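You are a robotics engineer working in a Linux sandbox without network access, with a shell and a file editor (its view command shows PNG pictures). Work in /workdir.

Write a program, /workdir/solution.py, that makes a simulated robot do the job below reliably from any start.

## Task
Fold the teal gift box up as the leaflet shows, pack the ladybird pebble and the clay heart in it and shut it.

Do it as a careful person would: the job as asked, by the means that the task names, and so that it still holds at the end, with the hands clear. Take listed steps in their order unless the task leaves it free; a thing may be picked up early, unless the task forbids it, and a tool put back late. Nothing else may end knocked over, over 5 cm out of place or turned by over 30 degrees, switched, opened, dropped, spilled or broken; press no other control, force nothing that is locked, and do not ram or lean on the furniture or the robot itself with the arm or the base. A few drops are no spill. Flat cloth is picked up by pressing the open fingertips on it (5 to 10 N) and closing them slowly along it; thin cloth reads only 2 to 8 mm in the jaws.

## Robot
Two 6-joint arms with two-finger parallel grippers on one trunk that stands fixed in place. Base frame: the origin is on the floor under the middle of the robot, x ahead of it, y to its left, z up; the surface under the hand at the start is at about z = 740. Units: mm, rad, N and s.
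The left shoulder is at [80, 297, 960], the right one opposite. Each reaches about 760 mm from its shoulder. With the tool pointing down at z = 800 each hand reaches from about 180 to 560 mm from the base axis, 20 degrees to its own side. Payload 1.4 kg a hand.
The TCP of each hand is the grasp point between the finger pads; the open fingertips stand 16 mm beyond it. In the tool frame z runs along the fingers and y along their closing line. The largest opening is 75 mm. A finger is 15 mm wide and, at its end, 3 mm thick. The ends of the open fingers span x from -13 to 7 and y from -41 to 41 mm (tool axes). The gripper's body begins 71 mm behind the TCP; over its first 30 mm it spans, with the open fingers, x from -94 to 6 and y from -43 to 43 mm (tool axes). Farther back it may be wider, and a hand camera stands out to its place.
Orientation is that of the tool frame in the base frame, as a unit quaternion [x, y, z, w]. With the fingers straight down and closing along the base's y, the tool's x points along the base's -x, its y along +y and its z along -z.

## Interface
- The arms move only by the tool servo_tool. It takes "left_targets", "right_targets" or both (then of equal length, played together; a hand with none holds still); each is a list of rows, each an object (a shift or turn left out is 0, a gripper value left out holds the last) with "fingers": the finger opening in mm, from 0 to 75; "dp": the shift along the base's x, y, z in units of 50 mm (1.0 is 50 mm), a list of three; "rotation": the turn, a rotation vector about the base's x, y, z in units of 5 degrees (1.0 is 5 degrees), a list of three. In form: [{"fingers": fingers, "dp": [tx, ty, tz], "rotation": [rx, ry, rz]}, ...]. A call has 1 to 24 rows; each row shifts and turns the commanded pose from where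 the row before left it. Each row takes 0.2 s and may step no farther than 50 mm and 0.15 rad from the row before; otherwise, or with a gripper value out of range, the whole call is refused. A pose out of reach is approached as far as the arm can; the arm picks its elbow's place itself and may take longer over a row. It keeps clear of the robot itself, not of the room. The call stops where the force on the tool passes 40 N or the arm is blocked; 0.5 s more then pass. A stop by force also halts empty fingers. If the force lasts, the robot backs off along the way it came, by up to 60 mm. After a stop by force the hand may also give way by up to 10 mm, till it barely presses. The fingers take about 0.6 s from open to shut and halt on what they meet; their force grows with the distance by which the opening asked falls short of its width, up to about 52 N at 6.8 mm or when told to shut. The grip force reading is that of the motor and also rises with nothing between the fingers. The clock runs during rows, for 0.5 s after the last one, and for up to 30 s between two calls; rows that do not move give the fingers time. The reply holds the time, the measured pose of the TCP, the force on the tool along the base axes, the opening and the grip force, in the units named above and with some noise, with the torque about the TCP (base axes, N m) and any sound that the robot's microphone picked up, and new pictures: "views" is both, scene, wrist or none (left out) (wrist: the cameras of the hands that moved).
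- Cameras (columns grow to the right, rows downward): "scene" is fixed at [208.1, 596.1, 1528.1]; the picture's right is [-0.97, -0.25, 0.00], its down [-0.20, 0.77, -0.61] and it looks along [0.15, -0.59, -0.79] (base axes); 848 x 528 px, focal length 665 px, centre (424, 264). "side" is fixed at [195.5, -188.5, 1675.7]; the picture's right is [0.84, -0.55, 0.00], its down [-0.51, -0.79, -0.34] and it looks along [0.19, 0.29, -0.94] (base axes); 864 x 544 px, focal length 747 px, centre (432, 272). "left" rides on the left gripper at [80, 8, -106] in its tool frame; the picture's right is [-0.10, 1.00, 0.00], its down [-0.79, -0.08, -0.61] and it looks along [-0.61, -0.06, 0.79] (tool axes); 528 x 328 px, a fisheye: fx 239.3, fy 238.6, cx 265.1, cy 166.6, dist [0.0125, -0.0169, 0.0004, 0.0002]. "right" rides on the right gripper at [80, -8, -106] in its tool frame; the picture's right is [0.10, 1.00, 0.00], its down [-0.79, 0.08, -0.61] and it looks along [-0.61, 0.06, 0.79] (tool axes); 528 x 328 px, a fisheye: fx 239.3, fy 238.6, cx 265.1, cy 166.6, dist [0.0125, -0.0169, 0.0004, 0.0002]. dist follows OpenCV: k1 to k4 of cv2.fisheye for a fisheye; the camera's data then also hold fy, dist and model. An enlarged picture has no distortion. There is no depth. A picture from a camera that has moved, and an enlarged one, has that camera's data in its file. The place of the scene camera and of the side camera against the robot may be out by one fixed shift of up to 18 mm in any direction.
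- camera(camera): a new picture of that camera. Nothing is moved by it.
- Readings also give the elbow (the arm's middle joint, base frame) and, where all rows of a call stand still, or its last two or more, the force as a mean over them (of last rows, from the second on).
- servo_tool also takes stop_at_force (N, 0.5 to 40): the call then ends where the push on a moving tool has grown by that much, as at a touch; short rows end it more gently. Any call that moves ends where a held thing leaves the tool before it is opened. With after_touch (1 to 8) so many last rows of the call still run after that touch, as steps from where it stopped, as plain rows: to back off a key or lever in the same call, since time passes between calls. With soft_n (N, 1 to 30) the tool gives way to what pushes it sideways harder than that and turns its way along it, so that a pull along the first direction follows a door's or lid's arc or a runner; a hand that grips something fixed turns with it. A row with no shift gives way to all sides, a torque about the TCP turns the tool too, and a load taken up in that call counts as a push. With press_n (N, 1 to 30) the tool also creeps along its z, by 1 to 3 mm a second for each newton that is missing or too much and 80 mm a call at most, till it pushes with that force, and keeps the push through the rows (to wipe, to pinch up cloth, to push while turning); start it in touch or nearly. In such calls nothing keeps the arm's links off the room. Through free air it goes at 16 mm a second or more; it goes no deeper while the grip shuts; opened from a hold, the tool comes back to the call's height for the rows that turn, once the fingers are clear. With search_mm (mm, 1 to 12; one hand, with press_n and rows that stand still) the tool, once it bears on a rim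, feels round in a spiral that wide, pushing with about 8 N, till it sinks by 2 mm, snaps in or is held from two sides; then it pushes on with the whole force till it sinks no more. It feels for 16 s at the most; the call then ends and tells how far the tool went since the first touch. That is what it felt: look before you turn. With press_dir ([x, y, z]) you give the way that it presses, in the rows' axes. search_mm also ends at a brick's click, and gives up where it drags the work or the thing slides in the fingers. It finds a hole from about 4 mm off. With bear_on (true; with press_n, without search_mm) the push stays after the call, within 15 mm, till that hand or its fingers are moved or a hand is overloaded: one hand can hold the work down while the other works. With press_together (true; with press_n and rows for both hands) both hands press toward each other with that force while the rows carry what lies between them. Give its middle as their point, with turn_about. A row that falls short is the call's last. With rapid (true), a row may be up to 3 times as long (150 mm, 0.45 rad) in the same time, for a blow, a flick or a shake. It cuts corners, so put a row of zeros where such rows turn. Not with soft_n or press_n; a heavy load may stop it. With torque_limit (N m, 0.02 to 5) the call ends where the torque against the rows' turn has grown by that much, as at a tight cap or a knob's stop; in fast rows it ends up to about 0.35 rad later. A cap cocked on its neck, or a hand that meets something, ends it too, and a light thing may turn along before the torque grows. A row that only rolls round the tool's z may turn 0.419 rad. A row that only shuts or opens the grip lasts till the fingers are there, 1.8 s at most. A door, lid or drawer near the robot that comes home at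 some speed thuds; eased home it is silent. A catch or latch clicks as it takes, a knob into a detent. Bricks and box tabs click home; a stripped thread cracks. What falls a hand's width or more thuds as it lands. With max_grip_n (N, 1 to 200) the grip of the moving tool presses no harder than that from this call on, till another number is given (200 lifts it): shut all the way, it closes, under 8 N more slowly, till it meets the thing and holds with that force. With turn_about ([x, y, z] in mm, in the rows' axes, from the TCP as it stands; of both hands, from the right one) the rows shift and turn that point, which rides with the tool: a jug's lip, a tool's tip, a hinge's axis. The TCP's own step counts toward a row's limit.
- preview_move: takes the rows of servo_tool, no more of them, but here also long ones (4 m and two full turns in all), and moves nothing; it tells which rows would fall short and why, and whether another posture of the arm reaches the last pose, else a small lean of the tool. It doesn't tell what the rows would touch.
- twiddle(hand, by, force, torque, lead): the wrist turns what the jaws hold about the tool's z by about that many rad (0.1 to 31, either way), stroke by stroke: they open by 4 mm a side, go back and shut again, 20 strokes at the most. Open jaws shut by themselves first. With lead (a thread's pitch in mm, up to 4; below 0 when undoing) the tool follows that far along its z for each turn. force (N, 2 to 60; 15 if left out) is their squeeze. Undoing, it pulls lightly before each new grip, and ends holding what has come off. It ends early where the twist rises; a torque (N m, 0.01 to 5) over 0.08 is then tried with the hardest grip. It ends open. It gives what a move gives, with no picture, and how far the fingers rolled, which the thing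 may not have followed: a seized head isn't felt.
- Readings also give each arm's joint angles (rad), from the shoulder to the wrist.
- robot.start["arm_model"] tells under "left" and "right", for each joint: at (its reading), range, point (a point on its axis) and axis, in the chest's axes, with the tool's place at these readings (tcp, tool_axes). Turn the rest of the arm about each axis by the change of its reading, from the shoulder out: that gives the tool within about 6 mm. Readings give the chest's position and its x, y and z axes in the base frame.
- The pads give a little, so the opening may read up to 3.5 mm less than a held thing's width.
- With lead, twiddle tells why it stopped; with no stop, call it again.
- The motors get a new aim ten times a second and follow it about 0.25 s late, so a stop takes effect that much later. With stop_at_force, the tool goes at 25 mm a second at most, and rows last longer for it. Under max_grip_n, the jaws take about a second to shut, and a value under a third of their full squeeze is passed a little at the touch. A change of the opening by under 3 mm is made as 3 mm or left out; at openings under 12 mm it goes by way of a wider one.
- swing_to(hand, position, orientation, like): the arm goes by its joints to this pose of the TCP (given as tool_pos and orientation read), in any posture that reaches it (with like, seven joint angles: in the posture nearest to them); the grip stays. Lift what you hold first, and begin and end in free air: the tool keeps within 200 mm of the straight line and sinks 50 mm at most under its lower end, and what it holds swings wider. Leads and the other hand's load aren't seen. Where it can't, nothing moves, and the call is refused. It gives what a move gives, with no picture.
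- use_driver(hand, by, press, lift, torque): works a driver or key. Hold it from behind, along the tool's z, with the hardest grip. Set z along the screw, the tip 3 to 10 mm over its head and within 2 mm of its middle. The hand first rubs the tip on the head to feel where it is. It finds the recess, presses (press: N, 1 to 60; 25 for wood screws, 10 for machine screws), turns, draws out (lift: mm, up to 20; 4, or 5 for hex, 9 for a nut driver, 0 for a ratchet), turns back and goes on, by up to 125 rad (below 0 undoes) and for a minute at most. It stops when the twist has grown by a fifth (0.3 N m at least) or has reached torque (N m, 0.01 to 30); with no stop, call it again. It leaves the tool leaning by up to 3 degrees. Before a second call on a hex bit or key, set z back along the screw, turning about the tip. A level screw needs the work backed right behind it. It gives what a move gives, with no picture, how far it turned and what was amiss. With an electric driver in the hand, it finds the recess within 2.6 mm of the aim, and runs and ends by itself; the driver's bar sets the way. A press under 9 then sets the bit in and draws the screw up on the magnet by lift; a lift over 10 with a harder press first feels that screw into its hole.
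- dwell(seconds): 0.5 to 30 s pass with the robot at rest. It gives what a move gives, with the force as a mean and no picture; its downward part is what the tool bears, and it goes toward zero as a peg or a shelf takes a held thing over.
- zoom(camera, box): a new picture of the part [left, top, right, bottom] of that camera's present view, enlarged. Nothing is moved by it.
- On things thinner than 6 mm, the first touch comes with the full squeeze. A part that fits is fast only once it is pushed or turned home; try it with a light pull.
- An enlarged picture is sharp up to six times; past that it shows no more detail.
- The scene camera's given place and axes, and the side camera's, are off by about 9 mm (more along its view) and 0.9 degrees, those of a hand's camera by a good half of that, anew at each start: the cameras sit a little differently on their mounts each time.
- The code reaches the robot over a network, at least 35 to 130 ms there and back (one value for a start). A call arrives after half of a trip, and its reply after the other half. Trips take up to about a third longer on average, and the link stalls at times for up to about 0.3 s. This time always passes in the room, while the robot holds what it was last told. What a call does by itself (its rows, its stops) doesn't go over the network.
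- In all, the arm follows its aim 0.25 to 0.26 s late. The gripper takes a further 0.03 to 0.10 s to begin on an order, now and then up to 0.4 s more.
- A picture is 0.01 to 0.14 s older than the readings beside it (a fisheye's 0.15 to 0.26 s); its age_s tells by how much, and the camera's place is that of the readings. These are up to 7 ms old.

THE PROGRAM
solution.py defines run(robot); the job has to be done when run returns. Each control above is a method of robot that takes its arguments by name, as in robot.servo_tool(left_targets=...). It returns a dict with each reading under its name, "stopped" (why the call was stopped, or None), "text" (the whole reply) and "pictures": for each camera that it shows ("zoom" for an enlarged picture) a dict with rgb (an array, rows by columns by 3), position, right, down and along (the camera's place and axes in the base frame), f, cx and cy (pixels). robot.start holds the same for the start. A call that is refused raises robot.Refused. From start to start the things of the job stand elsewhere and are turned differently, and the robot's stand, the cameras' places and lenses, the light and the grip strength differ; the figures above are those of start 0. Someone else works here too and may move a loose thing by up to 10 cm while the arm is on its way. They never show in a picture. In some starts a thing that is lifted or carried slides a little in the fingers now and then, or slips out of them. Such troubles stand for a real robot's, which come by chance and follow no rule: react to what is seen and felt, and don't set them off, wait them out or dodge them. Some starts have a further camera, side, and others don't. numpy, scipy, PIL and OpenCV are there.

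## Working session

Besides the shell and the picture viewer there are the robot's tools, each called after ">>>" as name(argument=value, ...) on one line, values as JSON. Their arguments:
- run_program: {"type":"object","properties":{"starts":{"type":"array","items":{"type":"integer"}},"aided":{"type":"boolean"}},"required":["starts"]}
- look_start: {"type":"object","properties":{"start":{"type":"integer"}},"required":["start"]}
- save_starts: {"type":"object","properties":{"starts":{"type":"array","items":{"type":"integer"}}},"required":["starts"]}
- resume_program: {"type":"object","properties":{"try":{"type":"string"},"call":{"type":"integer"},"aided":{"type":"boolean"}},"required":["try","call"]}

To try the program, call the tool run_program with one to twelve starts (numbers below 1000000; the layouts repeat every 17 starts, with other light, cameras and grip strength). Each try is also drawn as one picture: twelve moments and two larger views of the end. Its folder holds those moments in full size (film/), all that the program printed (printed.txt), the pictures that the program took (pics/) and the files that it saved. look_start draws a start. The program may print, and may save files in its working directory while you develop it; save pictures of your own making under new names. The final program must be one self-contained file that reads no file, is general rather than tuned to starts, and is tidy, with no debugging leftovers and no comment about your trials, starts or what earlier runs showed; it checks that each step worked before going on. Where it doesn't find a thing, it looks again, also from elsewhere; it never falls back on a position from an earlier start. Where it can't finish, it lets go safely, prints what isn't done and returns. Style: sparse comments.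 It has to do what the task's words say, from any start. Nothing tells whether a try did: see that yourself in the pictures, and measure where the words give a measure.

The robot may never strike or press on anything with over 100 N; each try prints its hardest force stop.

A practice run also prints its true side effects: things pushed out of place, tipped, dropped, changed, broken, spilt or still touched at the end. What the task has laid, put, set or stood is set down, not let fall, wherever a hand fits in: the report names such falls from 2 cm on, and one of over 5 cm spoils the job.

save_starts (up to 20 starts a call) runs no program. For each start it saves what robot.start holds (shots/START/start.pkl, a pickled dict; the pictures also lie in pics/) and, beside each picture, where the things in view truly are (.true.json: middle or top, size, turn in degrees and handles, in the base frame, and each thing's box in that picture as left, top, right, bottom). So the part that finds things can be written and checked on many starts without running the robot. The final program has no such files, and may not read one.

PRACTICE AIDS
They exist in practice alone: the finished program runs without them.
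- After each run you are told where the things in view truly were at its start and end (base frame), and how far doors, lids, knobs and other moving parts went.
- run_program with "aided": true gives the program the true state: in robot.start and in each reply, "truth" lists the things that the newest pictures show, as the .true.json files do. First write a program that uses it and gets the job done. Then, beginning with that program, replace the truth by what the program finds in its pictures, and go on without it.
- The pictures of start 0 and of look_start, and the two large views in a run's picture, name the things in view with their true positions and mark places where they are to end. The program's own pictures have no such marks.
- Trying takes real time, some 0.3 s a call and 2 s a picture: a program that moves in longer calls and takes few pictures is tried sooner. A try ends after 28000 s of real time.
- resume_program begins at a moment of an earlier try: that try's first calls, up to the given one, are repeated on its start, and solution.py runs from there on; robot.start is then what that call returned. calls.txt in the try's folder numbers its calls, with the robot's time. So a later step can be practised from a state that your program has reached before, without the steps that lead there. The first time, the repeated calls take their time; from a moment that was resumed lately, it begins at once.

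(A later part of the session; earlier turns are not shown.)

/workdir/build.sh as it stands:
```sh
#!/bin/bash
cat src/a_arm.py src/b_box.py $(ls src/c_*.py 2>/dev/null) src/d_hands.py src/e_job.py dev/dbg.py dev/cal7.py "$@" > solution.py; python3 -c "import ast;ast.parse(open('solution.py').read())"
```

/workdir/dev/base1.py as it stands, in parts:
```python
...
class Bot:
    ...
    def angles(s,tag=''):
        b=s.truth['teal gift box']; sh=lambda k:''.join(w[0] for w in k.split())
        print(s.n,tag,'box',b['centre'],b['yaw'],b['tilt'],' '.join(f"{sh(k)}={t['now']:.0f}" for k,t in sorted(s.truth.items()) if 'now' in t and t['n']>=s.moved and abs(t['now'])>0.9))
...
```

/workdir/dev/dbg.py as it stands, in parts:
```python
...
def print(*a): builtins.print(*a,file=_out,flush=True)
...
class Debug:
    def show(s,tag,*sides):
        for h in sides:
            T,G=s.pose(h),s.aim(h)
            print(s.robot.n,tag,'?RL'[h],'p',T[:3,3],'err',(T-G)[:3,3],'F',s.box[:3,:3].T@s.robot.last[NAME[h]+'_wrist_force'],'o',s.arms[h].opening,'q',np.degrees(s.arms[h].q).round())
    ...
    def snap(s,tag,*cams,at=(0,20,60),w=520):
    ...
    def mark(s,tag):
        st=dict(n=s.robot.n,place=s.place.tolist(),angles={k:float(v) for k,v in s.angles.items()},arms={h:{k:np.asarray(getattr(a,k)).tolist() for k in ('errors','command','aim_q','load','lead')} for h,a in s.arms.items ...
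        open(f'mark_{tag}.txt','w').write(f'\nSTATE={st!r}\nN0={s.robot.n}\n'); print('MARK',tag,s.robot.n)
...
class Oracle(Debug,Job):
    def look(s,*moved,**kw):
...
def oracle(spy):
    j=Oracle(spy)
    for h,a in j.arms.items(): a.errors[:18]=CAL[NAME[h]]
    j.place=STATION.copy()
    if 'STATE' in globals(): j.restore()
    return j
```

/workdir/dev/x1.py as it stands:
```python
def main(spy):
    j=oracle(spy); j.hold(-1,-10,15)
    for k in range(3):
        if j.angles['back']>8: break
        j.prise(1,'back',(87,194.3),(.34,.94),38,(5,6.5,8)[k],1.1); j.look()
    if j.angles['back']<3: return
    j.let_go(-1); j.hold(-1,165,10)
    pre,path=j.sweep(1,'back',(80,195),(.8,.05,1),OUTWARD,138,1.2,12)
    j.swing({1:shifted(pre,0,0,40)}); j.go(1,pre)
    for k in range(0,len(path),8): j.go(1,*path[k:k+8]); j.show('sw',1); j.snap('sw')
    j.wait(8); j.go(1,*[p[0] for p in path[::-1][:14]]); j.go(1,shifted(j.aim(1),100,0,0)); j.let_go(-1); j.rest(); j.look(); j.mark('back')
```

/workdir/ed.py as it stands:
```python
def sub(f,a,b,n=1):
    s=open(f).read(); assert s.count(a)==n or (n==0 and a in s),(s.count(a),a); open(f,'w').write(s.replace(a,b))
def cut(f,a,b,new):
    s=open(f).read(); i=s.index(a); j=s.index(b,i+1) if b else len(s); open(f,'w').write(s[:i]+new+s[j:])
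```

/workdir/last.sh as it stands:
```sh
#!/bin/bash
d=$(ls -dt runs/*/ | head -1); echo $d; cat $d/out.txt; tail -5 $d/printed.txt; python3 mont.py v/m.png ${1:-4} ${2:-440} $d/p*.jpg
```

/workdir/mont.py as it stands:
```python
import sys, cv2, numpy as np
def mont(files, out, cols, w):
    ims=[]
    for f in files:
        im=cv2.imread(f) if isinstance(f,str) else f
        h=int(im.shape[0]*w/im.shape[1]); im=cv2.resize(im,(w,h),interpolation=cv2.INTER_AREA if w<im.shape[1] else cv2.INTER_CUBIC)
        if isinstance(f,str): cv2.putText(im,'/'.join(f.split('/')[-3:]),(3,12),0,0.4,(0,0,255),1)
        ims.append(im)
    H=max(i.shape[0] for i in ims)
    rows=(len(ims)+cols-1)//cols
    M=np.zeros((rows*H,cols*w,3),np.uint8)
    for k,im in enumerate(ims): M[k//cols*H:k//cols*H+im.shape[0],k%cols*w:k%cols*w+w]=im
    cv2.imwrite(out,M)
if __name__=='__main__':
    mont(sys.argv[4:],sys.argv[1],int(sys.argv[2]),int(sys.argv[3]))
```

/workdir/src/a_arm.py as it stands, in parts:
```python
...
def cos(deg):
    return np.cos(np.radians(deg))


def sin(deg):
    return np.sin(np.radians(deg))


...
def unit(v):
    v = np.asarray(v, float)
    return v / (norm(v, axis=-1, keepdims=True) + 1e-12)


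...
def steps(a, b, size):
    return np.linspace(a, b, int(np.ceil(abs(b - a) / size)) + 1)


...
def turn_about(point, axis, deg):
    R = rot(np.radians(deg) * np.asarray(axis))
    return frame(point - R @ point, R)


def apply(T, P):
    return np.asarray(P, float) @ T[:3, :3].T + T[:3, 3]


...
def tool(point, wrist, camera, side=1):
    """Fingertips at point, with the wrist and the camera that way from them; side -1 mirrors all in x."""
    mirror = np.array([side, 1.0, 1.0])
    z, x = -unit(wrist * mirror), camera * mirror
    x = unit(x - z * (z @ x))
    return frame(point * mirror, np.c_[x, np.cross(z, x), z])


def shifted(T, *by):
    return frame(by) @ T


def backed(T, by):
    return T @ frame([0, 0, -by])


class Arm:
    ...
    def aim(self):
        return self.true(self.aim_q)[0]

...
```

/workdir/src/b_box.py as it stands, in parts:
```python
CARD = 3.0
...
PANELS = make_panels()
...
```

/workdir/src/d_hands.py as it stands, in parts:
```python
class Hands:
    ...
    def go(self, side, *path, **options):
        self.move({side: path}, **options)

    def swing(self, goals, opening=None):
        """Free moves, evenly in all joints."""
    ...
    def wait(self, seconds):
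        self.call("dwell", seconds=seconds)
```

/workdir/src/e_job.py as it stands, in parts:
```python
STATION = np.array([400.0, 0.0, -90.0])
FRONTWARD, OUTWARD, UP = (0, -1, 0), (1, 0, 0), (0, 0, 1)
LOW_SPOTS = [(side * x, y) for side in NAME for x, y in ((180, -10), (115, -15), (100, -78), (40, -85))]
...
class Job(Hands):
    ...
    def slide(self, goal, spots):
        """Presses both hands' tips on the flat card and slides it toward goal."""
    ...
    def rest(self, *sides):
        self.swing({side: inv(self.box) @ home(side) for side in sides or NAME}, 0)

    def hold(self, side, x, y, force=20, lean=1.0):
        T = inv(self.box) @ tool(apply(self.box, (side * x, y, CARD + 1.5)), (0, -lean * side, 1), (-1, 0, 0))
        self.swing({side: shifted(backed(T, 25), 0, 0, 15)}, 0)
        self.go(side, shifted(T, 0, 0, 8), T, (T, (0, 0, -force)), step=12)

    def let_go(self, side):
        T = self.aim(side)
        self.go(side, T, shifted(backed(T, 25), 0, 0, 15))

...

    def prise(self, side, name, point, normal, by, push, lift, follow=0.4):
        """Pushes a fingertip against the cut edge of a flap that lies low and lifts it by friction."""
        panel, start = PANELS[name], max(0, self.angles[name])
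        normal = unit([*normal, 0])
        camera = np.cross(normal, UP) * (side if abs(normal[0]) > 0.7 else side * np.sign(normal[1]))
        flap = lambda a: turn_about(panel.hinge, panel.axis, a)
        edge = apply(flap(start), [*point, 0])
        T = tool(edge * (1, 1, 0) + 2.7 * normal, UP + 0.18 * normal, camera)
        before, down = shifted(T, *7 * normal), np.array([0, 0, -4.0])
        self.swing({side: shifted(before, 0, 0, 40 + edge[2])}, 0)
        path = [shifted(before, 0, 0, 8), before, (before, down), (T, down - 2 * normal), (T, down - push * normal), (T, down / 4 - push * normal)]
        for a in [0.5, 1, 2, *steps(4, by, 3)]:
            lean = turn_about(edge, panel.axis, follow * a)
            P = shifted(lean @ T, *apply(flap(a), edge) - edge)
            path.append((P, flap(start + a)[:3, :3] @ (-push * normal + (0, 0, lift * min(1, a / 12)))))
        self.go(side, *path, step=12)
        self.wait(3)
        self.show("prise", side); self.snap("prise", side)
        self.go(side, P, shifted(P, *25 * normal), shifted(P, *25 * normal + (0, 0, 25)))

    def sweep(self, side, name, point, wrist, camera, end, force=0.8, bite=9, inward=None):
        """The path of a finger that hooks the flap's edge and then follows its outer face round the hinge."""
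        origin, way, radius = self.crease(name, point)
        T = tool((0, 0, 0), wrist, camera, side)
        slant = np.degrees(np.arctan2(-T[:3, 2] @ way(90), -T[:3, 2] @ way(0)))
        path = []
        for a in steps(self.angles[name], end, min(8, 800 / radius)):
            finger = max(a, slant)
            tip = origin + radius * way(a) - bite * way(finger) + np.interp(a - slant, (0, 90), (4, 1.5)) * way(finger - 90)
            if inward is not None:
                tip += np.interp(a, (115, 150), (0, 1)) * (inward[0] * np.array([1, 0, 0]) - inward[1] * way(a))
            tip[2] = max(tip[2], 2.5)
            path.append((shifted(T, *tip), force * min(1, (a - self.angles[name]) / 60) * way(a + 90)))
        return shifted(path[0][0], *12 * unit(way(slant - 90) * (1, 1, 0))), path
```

>>> resume_program(try="023_start7", call=14, aided=true)

```text
start 7: the program ran to its end; ended at 44 s after 14 calls; force stops 0; side effects: gift box is still touched; picture: runs/026_start7/film.png
truly, at the start (base frame, mm): teal gift box middle [364.0, -8.0, 741.0], turned -98.0 degrees; ladybird pebble middle [286.0, 249.0, 751.0], turned -126.0 degrees; teal gift box inside top [368.0, -8.0, 743.0], turned -98.0 degrees; clay heart middle [290.0, -398.0, 748.0], turned -104.0 degrees; teal gift box right inner wall middle [340.0, -187.0, 741.0], turned to -0.0 degrees (shut 90.0, open 0.0); teal gift box right wall top middle [345.0, -154.0, 741.0], turned to -0.0 degrees (shut 90.0, open 0.0); teal gift box right outer wall middle [349.0, -121.0, 741.0], turned to -0.0 degrees (shut 90.0, open 0.0); teal gift box right back ear middle [428.0, -118.0, 741.0], turned to 0.0 degrees (shut 90.0, open 0.0); teal gift box right lid wing middle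 [507.0, -122.0, 741.0], turned to 0.0 degrees (shut 90.0, open 0.0); teal gift box right front ear middle [273.0, -98.0, 741.0], turned to -0.0 degrees (shut 90.0, open 0.0); teal gift box left front ear middle [300.0, 103.0, 741.0], turned to -0.0 degrees (shut 90.0, open 0.0); teal gift box front wall middle [286.0, 3.0, 741.0], turned to 0.0 degrees (shut 90.0, open 0.0); teal gift box back wall middle [443.0, -18.0, 741.0], turned to -0.0 degrees (shut 90.0, open 0.0); teal gift box left outer wall middle [379.0, 105.0, 741.0], turned to -0.0 degrees (shut 90.0, open 0.0); teal gift box left wall top middle [384.0, 139.0, 741.0], turned to -0.0 degrees (shut 90.0, open 0.0); teal gift box lid middle [520.0, -28.0, 741.0], turned to -0.0 degrees (shut 90.0, open 0.0)
truly, at the end (base frame, mm): teal gift box middle [341.0, -45.0, 741.0], turned -113.0 degrees; ladybird pebble middle [286.0, 249.0, 751.0], turned -126.0 degrees; teal gift box inside top [344.0, -47.0, 743.0], turned -113.0 degrees; clay heart middle [290.0, -398.0, 748.0], turned -104.0 degrees; teal gift box back wall middle [414.0, -77.0, 742.0], turned to 0.3 degrees (shut 90.0, open 0.0); teal gift box right lid wing middle [447.0, -194.0, 742.0], turned to 1.2 degrees (shut 90.0, open 0.0); teal gift box front wall middle [268.0, -13.0, 742.0], turned to 0.0 degrees (shut 90.0, open 0.0); teal gift box left outer wall middle [386.0, 60.0, 742.0], turned to 0.0 degrees (shut 90.0, open 0.0); teal gift box right outer wall middle [295.0, -150.0, 742.0], turned to 0.0 degrees (shut 90.0, open 0.0); teal gift box left back ear middle [453.0, 17.0, 742.0], turned to 0.0 degrees (shut 90.0, open 0.0); teal gift box tuck flap middle [553.0, -137.0, 742.0], turned to 0.2 degrees (shut 90.0, open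 0.0); teal gift box right back ear middle [372.0, -169.0, 742.0], turned to 0.0 degrees (shut 90.0, open 0.0); teal gift box lid middle [485.0, -108.0, 742.0], turned to -0.4 degrees (shut 90.0, open 0.0); teal gift box left front ear middle [309.0, 79.0, 742.0], turned to 0.0 degrees (shut 90.0, open 0.0); teal gift box right front ear middle [229.0, -107.0, 742.0], turned to 0.0 degrees (shut 90.0, open 0.0); teal gift box left wall top middle [400.0, 91.0, 742.0], turned to -0.0 degrees (shut 90.0, open 0.0)
truly, parts that move: teal gift box right inner wall turns from 90 (shut) to 0 (open) degrees: -0 at the start, -0 to -0 on the way, 0 at the end; teal gift box right wall top turns from 90 (shut) to 0 (open) degrees: -0 at the start, -0 to -0 on the way, 0 at the end; teal gift box right outer wall turns from 90 (shut) to 0 (open) degrees: -0 at the start, -0 to -0 on the way, 0 at the end; teal gift box right back ear turns from 90 (shut) to 0 (open) degrees: 0 at the start, 0 to 0 on the way, 0 at the end; teal gift box right lid wing turns from 90 (shut) to 0 (open) degrees: 0 at the start, 0 to 1.9 on the way, 1.2 at the end; teal gift box right front ear turns from 90 (shut) to 0 (open) degrees: -0 at the start, -0 to -0 on the way, 0 at the end; teal gift box left front ear turns from 90 (shut) to 0 (open) degrees: -0 at the start, -0 to -0 on the way, 0 at the end; teal gift box front wall turns from 90 (shut) to 0 (open) degrees: 0 at the start, 0 to 0 on the way, 0 at the end
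```

```bash
cd /workdir && cat $(ls -dt runs/*/ | head -1)/out.txt
```

```text
trial 16 5 1.1 0 0.18
   3 [-3.1 -4.8 -5.6] 
   9 [-3.  -4.6 -3.6] back=4 lid=3
   15 [ -4.2 -34.7  -2.5] 
  rest 
trial 16 5 1.1 1 0.18
   3 [-4.5 -4.2 -5.8] 
   9 [-4.5 -3.9 -5.1] back=4 lid=3
   15 [-4.3 -3.9 -5.4] back=8 lid=6 wR=2
  rest 
TROUBLE the right arm can't reach [ 492. -209.  780.]
```

```bash
cd /workdir && python3 - <<'E'
from ed import *
cut('src/e_job.py','    def prise(','    def sweep(','''    def prise(self, side, name, point, normal, by, push, lift):
        """Pushes a fingertip against the cut edge of a flap that lies low and lifts it by friction."""
        panel, start = PANELS[name], max(0, self.angles[name])
        normal = unit([*normal, 0])
        camera = np.cross(normal, UP) * (side if abs(normal[0]) > 0.7 else side * np.sign(normal[1]))
        flap = lambda a: turn_about(panel.hinge, panel.axis, a)
        edge = apply(flap(start), [*point, 0])
        T = tool(edge * (1, 1, 0) + 2.7 * normal, UP + 0.16 * normal, camera)
        before, down = shifted(T, *7 * normal), np.array([0, 0, -4.0])
        self.swing({side: shifted(before, 0, 0, 30 + edge[2])}, 0)
        self.go(side, shifted(before, 0, 0, 8), before, (before, down), (T, down - 2 * normal), (T, down - push * normal), (T, down / 4 - push * normal), step=10)
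        path = [(flap(a) @ T, flap(start + a)[:3, :3] @ (-push * normal + (0, 0, lift * min(1, a / 12)))) for a in [0.5, 1, 2, *steps(4, by, 3)]]
        self.go(side, *path, step=12)
        self.wait(3)
        self.show("prise", side); self.snap("prise", side)
        P = path[-1][0]
        self.go(side, P, shifted(P, *25 * normal + (0, 0, 10)), shifted(P, *25 * normal + (0, 0, 25)))

''')
E
sed -i 's/(.34,.94),38,(5,6.5,8)\[k\]/(.34,.94),34,(6,7,8)[k]/' dev/x1.py
./build.sh runs/023_start7/mark_slid.txt dev/x1.py
```

```text
(no output)
```

>>> resume_program(try="023_start7", call=14, aided=true)

```text
start 7: the program ran to its end; ended at 105 s after 55 calls; force stops 0; side effects: none; picture: runs/027_start7/film.png
truly, at the start (base frame, mm): teal gift box middle [364.0, -8.0, 741.0], turned -98.0 degrees; ladybird pebble middle [286.0, 249.0, 751.0], turned -126.0 degrees; teal gift box inside top [368.0, -8.0, 743.0], turned -98.0 degrees; clay heart middle [290.0, -398.0, 748.0], turned -104.0 degrees; teal gift box right inner wall middle [340.0, -187.0, 741.0], turned to -0.0 degrees (shut 90.0, open 0.0); teal gift box right wall top middle [345.0, -154.0, 741.0], turned to -0.0 degrees (shut 90.0, open 0.0); teal gift box right outer wall middle [349.0, -121.0, 741.0], turned to -0.0 degrees (shut 90.0, open 0.0); teal gift box right back ear middle [428.0, -118.0, 741.0], turned to 0.0 degrees (shut 90.0, open 0.0); teal gift box right lid wing middle [507.0, -122.0, 741.0], turned to 0.0 degrees (shut 90.0, open 0.0); teal gift box right front ear middle [273.0, -98.0, 741.0], turned to -0.0 degrees (shut 90.0, open 0.0); teal gift box left front ear middle [300.0, 103.0, 741.0], turned to -0.0 degrees (shut 90.0, open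 0.0); teal gift box front wall middle [286.0, 3.0, 741.0], turned to 0.0 degrees (shut 90.0, open 0.0); teal gift box back wall middle [443.0, -18.0, 741.0], turned to -0.0 degrees (shut 90.0, open 0.0); teal gift box left outer wall middle [379.0, 105.0, 741.0], turned to -0.0 degrees (shut 90.0, open 0.0); teal gift box left wall top middle [384.0, 139.0, 741.0], turned to -0.0 degrees (shut 90.0, open 0.0); teal gift box lid middle [520.0, -28.0, 741.0], turned to -0.0 degrees (shut 90.0, open 0.0)
truly, at the end (base frame, mm): teal gift box middle [340.0, -45.0, 741.0], turned -114.0 degrees; ladybird pebble middle [286.0, 249.0, 751.0], turned -126.0 degrees; teal gift box inside top [343.0, -47.0, 743.0], turned -114.0 degrees; clay heart middle [290.0, -398.0, 748.0], turned -104.0 degrees; teal gift box right lid wing middle [367.0, -160.0, 847.0], turned to 1.5 degrees (shut 90.0, open 0.0); teal gift box right back ear middle [350.0, -160.0, 770.0], turned to -0.6 degrees (shut 90.0, open 0.0); teal gift box tuck flap middle [419.0, -80.0, 920.0], turned to -0.6 degrees (shut 90.0, open 0.0); teal gift box lid middle [406.0, -74.0, 848.0], turned to 1.3 degrees (shut 90.0, open 0.0); teal gift box right inner wall middle [267.0, -211.0, 742.0], turned to -0.0 degrees (shut 90.0, open 0.0); teal gift box right wall top middle [280.0, -181.0, 742.0], turned to -0.0 degrees (shut 90.0, open 0.0); teal gift box left inner wall middle [412.0, 120.0, 741.0], turned to 0.3 degrees (shut 90.0, open 0.0); teal gift box right outer wall middle [294.0, -150.0, 742.0], turned to 0.0 degrees (shut 90.0, open 0.0); teal gift box back wall middle [391.0, -68.0, 771.0], turned to 77.2 degrees (shut 90.0, open 0.0); teal gift box left wall top middle [399.0, 90.0, 742.0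], turned to -0.3 degrees (shut 90.0, open 0.0); teal gift box left front ear middle [309.0, 79.0, 742.0], turned to 1.4 degrees (shut 90.0, open 0.0); teal gift box left outer wall middle [385.0, 59.0, 742.0], turned to 0.0 degrees (shut 90.0, open 0.0)
truly, parts that move: teal gift box right inner wall turns from 90 (shut) to 0 (open) degrees: -0 at the start, -0 to -0 on the way, -0 at the end; teal gift box right wall top turns from 90 (shut) to 0 (open) degrees: -0 at the start, -0 to -0 on the way, -0 at the end; teal gift box right outer wall turns from 90 (shut) to 0 (open) degrees: -0 at the start, -0 to -0 on the way, 0 at the end; teal gift box right back ear turns from 90 (shut) to 0 (open) degrees: 0 at the start, -0.6 to 0 on the way, -0.6 at the end; teal gift box right lid wing turns from 90 (shut) to 0 (open) degrees: 0 at the start, 0 to 3.4 on the way, 1.5 at the end; teal gift box right front ear turns from 90 (shut) to 0 (open) degrees: -0 at the start, -0 to -0 on the way, 0 at the end; teal gift box left front ear turns from 90 (shut) to 0 (open) degrees: -0 at the start, -0 to 1.4 on the way, 1.4 at the end; teal gift box front wall turns from 90 (shut) to 0 (open) degrees: 0 at the start, 0 to 0.1 on the way, 0.1 at the end
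```

```bash
cd /workdir && ./last.sh 4 440
```

```text
runs/027_start7/
20 prise R p [ 85.6 135.2  60.9] err [ -2.3 -37.2 -22.1] F [-2.9  3.  -0.5] o 0.0 q [ 28.  29. 107.  27. 102. -28.]
21 t=35 prise [341.0, -45.0, 741.0] -113.0 0 
27 t=38 look [341.0, -45.0, 741.0] -113.0 0 
31 prise R p [ 83.1 169.4  76.8] err [-4.8 -3.  -6.1] F [-0.9  8.2  1.7] o 0.0 q [ 26.  29. 106.  23. 107. -30.]
32 t=50 prise [341.0, -45.0, 741.0] -113.0 0 back=23 lid=14 wR=2
37 t=52 look [341.0, -45.0, 741.0] -113.0 0 back=6 lid=-2
41 prise R p [ 85.  173.   78.9] err [-2.9  1.1 -3.7] F [0.5 9.5 1.4] o 0.0 q [ 26.  28. 106.  23. 107. -29.]
42 t=65 prise [341.0, -45.0, 741.0] -113.0 0 back=28 lid=15
47 t=67 look [341.0, -45.0, 741.0] -113.0 0 back=8 lid=-2
53 sw R p [ 77.5 164.   95.5] err [-2.5  9.9  1.4] F [-1.5  5.7 -1.3] o 0.0 q [  9.  23. 112.  21.  59. -56.]
54 t=80 sw [340.0, -45.0, 748.0] -114.0 3 back=33 lid=9 wR=2
55 sw R p [ 79.5  57.4 136.9] err [-0.5  2.6  1.5] F [-0.4  5.3  2.5] o 0.0 q [ 19.   1. 129.  21.  63. -44.]
56 t=82 sw [340.0, -45.0, 742.0] -114.0 0 back=82 lid=9 wR=3
57 sw R p [ 81. -41. 100.] err [ 1.  -1.4 -2. ] F [-1.5  5.8  0.2] o 0.0 q [ 36. -10. 149.   6.  70. -29.]
58 t=85 sw [340.0, -45.0, 742.0] -114.0 0 lid=8 wR=3
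59 sw R p [ 81.4 -50.3  91.7] err [ 1.4 -1.4 -1.4] F [-0.8  3.3  1.9] o 0.0 q [ 38. -10. 151.   3.  72. -27.]
60 t=86 sw [340.0, -45.0, 742.0] -114.0 0 lid=8 wR=3
69 t=105 look [340.0, -45.0, 741.0] -114.0 0 back=77
MARK back 69
```

View /workdir/v/m.png

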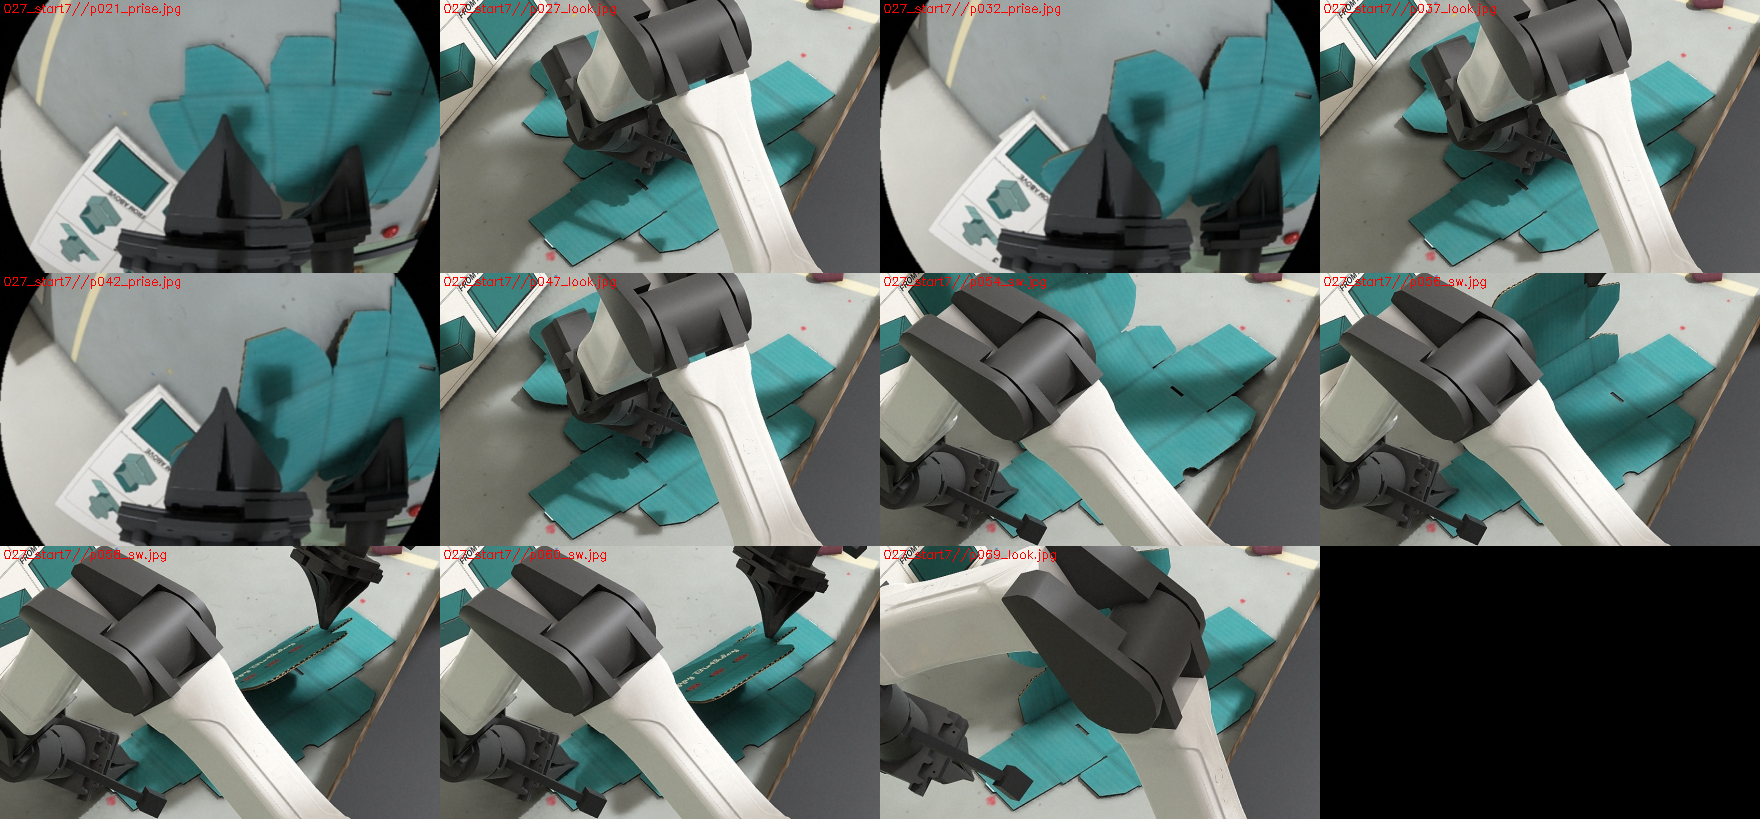

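```bash
cd /workdir
python3 - <<'E'
from ed import *
cut('src/e_job.py','    def hold(','    def let_go(','''    def hold(self, side, x, y, load=(0, 0, -20), wrist=(0.75, -0.1, 1), camera=OUTWARD):
        T = shifted(tool((x, y, CARD), wrist, camera, side), 0, 0, 2)
        self.swing({side: shifted(backed(T, 25), 0, 0, 60)}, 0)
        self.go(side, shifted(T, 0, 0, 8), T, (T, (0, 0, load[2])), (T, load), step=15)

''')
sub('src/e_job.py','shifted(backed(T, 25), 0, 0, 15))','shifted(backed(T, 25), 0, 0, 60))')
sub('src/e_job.py','by, push, lift):','by, push, lift, lean=0):')
sub('src/e_job.py','T = tool(edge * (1, 1, 0) + 2.7 * normal, UP + 0.16 * normal, camera)','T = tool([*edge[:2], 5 * sin(lean)] + 2.7 * normal, cos(lean) * UP + sin(lean) * camera + 0.16 * normal, camera)')
sub('src/e_job.py','FRONTWARD, OUTWARD, UP = (0, -1, 0), (1, 0, 0), (0, 0, 1)','FRONTWARD, OUTWARD, UP = np.array([(0.0, -1, 0), (1, 0, 0), (0, 0, 1)])')
E
cat > dev/x1.py <<'E'
def main(spy):
    j=oracle(spy)
    for k in range(3):
        j.slide(j.place+(STATION-j.place)*1.2,LOW_SPOTS); j.rest(); j.look()
        if np.abs((j.place-STATION)/(12,12,5)).max()<1: break
    j.mark('s2'); j.hold(-1,25,15,(0,-5,-25))
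    for k in range(3):
        if j.angles['front']>8: break
        j.prise(1,'front',(25,-110),(0,-1),35,(9,11,13)[k],2.5,30); j.look()
    if j.angles['front']<3: return
    j.let_go(-1); j.hold(-1,45,20)
    pre,path=j.sweep(1,'front',(55,-110),(.8,-.1,1),OUTWARD,132,2.5,10)
    j.swing({1:shifted(pre,0,0,40)}); j.go(1,pre)
    for k in range(0,len(path),6): j.go(1,*path[k:k+6]); j.show('sw',1); j.snap('sw',1)
    j.wait(8); j.go(1,*[p[0] for p in path[::-1][:10]]); j.go(1,shifted(j.aim(1),0,0,50)); j.let_go(-1); j.rest(); j.look(); j.mark('front')
E
./build.sh runs/027_start7/mark_back.txt dev/x1.py
```

```text
(no output)
```

>>> resume_program(try="027_start7", call=69, aided=true)

```text
start 7: the program ran to its end; ended at 134 s after 17 calls; force stops 0; side effects: none; picture: runs/028_start7/film.png
truly, at the start (base frame, mm): teal gift box middle [364.0, -8.0, 741.0], turned -98.0 degrees; ladybird pebble middle [286.0, 249.0, 751.0], turned -126.0 degrees; teal gift box inside top [368.0, -8.0, 743.0], turned -98.0 degrees; clay heart middle [290.0, -398.0, 748.0], turned -104.0 degrees; teal gift box right inner wall middle [340.0, -187.0, 741.0], turned to -0.0 degrees (shut 90.0, open 0.0); teal gift box right wall top middle [345.0, -154.0, 741.0], turned to -0.0 degrees (shut 90.0, open 0.0); teal gift box right outer wall middle [349.0, -121.0, 741.0], turned to -0.0 degrees (shut 90.0, open 0.0); teal gift box right back ear middle [428.0, -118.0, 741.0], turned to 0.0 degrees (shut 90.0, open 0.0); teal gift box right lid wing middle [507.0, -122.0, 741.0], turned to 0.0 degrees (shut 90.0, open 0.0); teal gift box right front ear middle [273.0, -98.0, 741.0], turned to -0.0 degrees (shut 90.0, open 0.0); teal gift box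 left front ear middle [300.0, 103.0, 741.0], turned to -0.0 degrees (shut 90.0, open 0.0); teal gift box front wall middle [286.0, 3.0, 741.0], turned to 0.0 degrees (shut 90.0, open 0.0); teal gift box back wall middle [443.0, -18.0, 741.0], turned to -0.0 degrees (shut 90.0, open 0.0); teal gift box left outer wall middle [379.0, 105.0, 741.0], turned to -0.0 degrees (shut 90.0, open 0.0); teal gift box left wall top middle [384.0, 139.0, 741.0], turned to -0.0 degrees (shut 90.0, open 0.0); teal gift box lid middle [520.0, -28.0, 741.0], turned to -0.0 degrees (shut 90.0, open 0.0)
truly, at the end (base frame, mm): teal gift box middle [250.0, 44.0, 741.0], turned -117.0 degrees; ladybird pebble middle [286.0, 249.0, 751.0], turned -126.0 degrees; teal gift box inside top [254.0, 42.0, 743.0], turned -117.0 degrees; clay heart middle [290.0, -398.0, 748.0], turned -104.0 degrees; teal gift box left lid wing middle [356.0, 95.0, 847.0], turned to 1.5 degrees (shut 90.0, open 0.0); teal gift box left inner wall middle [333.0, 205.0, 742.0], turned to 0.0 degrees (shut 90.0, open 0.0); teal gift box left wall top middle [318.0, 176.0, 742.0], turned to -0.0 degrees (shut 90.0, open 0.0); teal gift box left back ear middle [346.0, 109.0, 770.0], turned to -0.6 degrees (shut 90.0, open 0.0); teal gift box left outer wall middle [303.0, 146.0, 742.0], turned to 0.0 degrees (shut 90.0, open 0.0); teal gift box right lid wing middle [270.0, -72.0, 847.0], turned to 1.4 degrees (shut 90.0, open 0.0); teal gift box left front ear middle [227.0, 170.0, 742.0], turned to 1.0 degrees (shut 90.0, open 0.0); teal gift box tuck flap middle [327.0, 4.0, 920.0], turned to -0.7 degrees (shut 90.0, open 0.0); teal gift box lid middle [314.0, 11.0, 848.0], turned to 1.4 degrees (shut 90.0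, open 0.0); teal gift box right back ear middle [252.0, -71.0, 770.0], turned to 1.4 degrees (shut 90.0, open 0.0); teal gift box back wall middle [299.0, 19.0, 771.0], turned to 77.3 degrees (shut 90.0, open 0.0); white one-by-four window frame middle [322.0, -493.0, 761.0], turned 93.0 degrees
truly, parts that move: teal gift box right inner wall turns from 90 (shut) to 0 (open) degrees: -0 at the start, -0 to -0 on the way, 0 at the end; teal gift box right wall top turns from 90 (shut) to 0 (open) degrees: -0 at the start, -0 to 0.1 on the way, 0.1 at the end; teal gift box right outer wall turns from 90 (shut) to 0 (open) degrees: -0 at the start, -0 to 0.1 on the way, 0 at the end; teal gift box right back ear turns from 90 (shut) to 0 (open) degrees: 0 at the start, -0.6 to 1.5 on the way, 1.4 at the end; teal gift box right lid wing turns from 90 (shut) to 0 (open) degrees: 0 at the start, -3 to 3.4 on the way, 1.4 at the end; teal gift box right front ear turns from 90 (shut) to 0 (open) degrees: -0 at the start, -0 to -0 on the way, 0 at the end; teal gift box left front ear turns from 90 (shut) to 0 (open) degrees: -0 at the start, -0 to 1.4 on the way, 1 at the end; teal gift box front wall turns from 90 (shut) to 0 (open) degrees: 0 at the start, 0 to 0.1 on the way, 0.1 at the end
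```

```bash
cd /workdir && ./last.sh 4 440
```

```text
runs/028_start7/
78 t=120 look [355.0, 44.0, 741.0] -126.0 0 
86 t=134 look [250.0, 44.0, 741.0] -117.0 0 back=77
TROUBLE the blank lies out of reach
```

View /workdir/v/m.png

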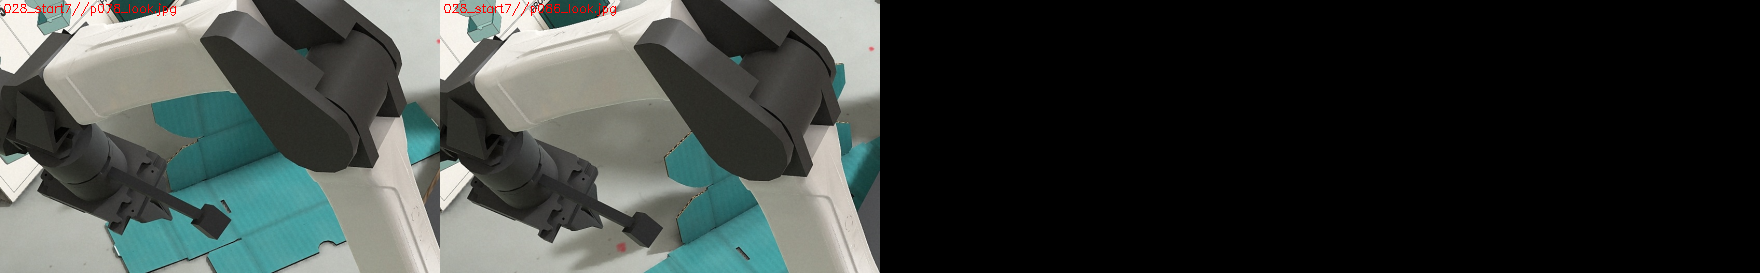

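```bash
cd /workdir && ls runs/028_start7/film; python3 mont.py v/m.png 4 440 $(ls runs/028_start7/film/* | head -12); tail -20 runs/028_start7/calls.txt | cut -c1-150
```

```text
00_17s.png
01_28s.png
02_35s.png
03_46s.png
04_58s.png
05_65s.png
06_77s.png
07_83s.png
08_101s.png
09_115s.png
10_120s.png
11_134s.png
67 105.2 s camera
68 105.2 s camera
69 105.3 s zoom
70 108.9 s servo_tool
71 110.7 s servo_tool
72 114.8 s servo_tool
73 118.4 s servo_tool
74 119.5 s dwell
75 119.5 s camera
76 119.6 s camera
77 119.6 s camera
78 119.7 s zoom
79 123.3 s servo_tool
80 125.0 s servo_tool
81 129.4 s servo_tool
82 133.0 s servo_tool
83 134.1 s dwell
84 134.1 s camera
85 134.1 s camera
86 134.2 s zoom
```

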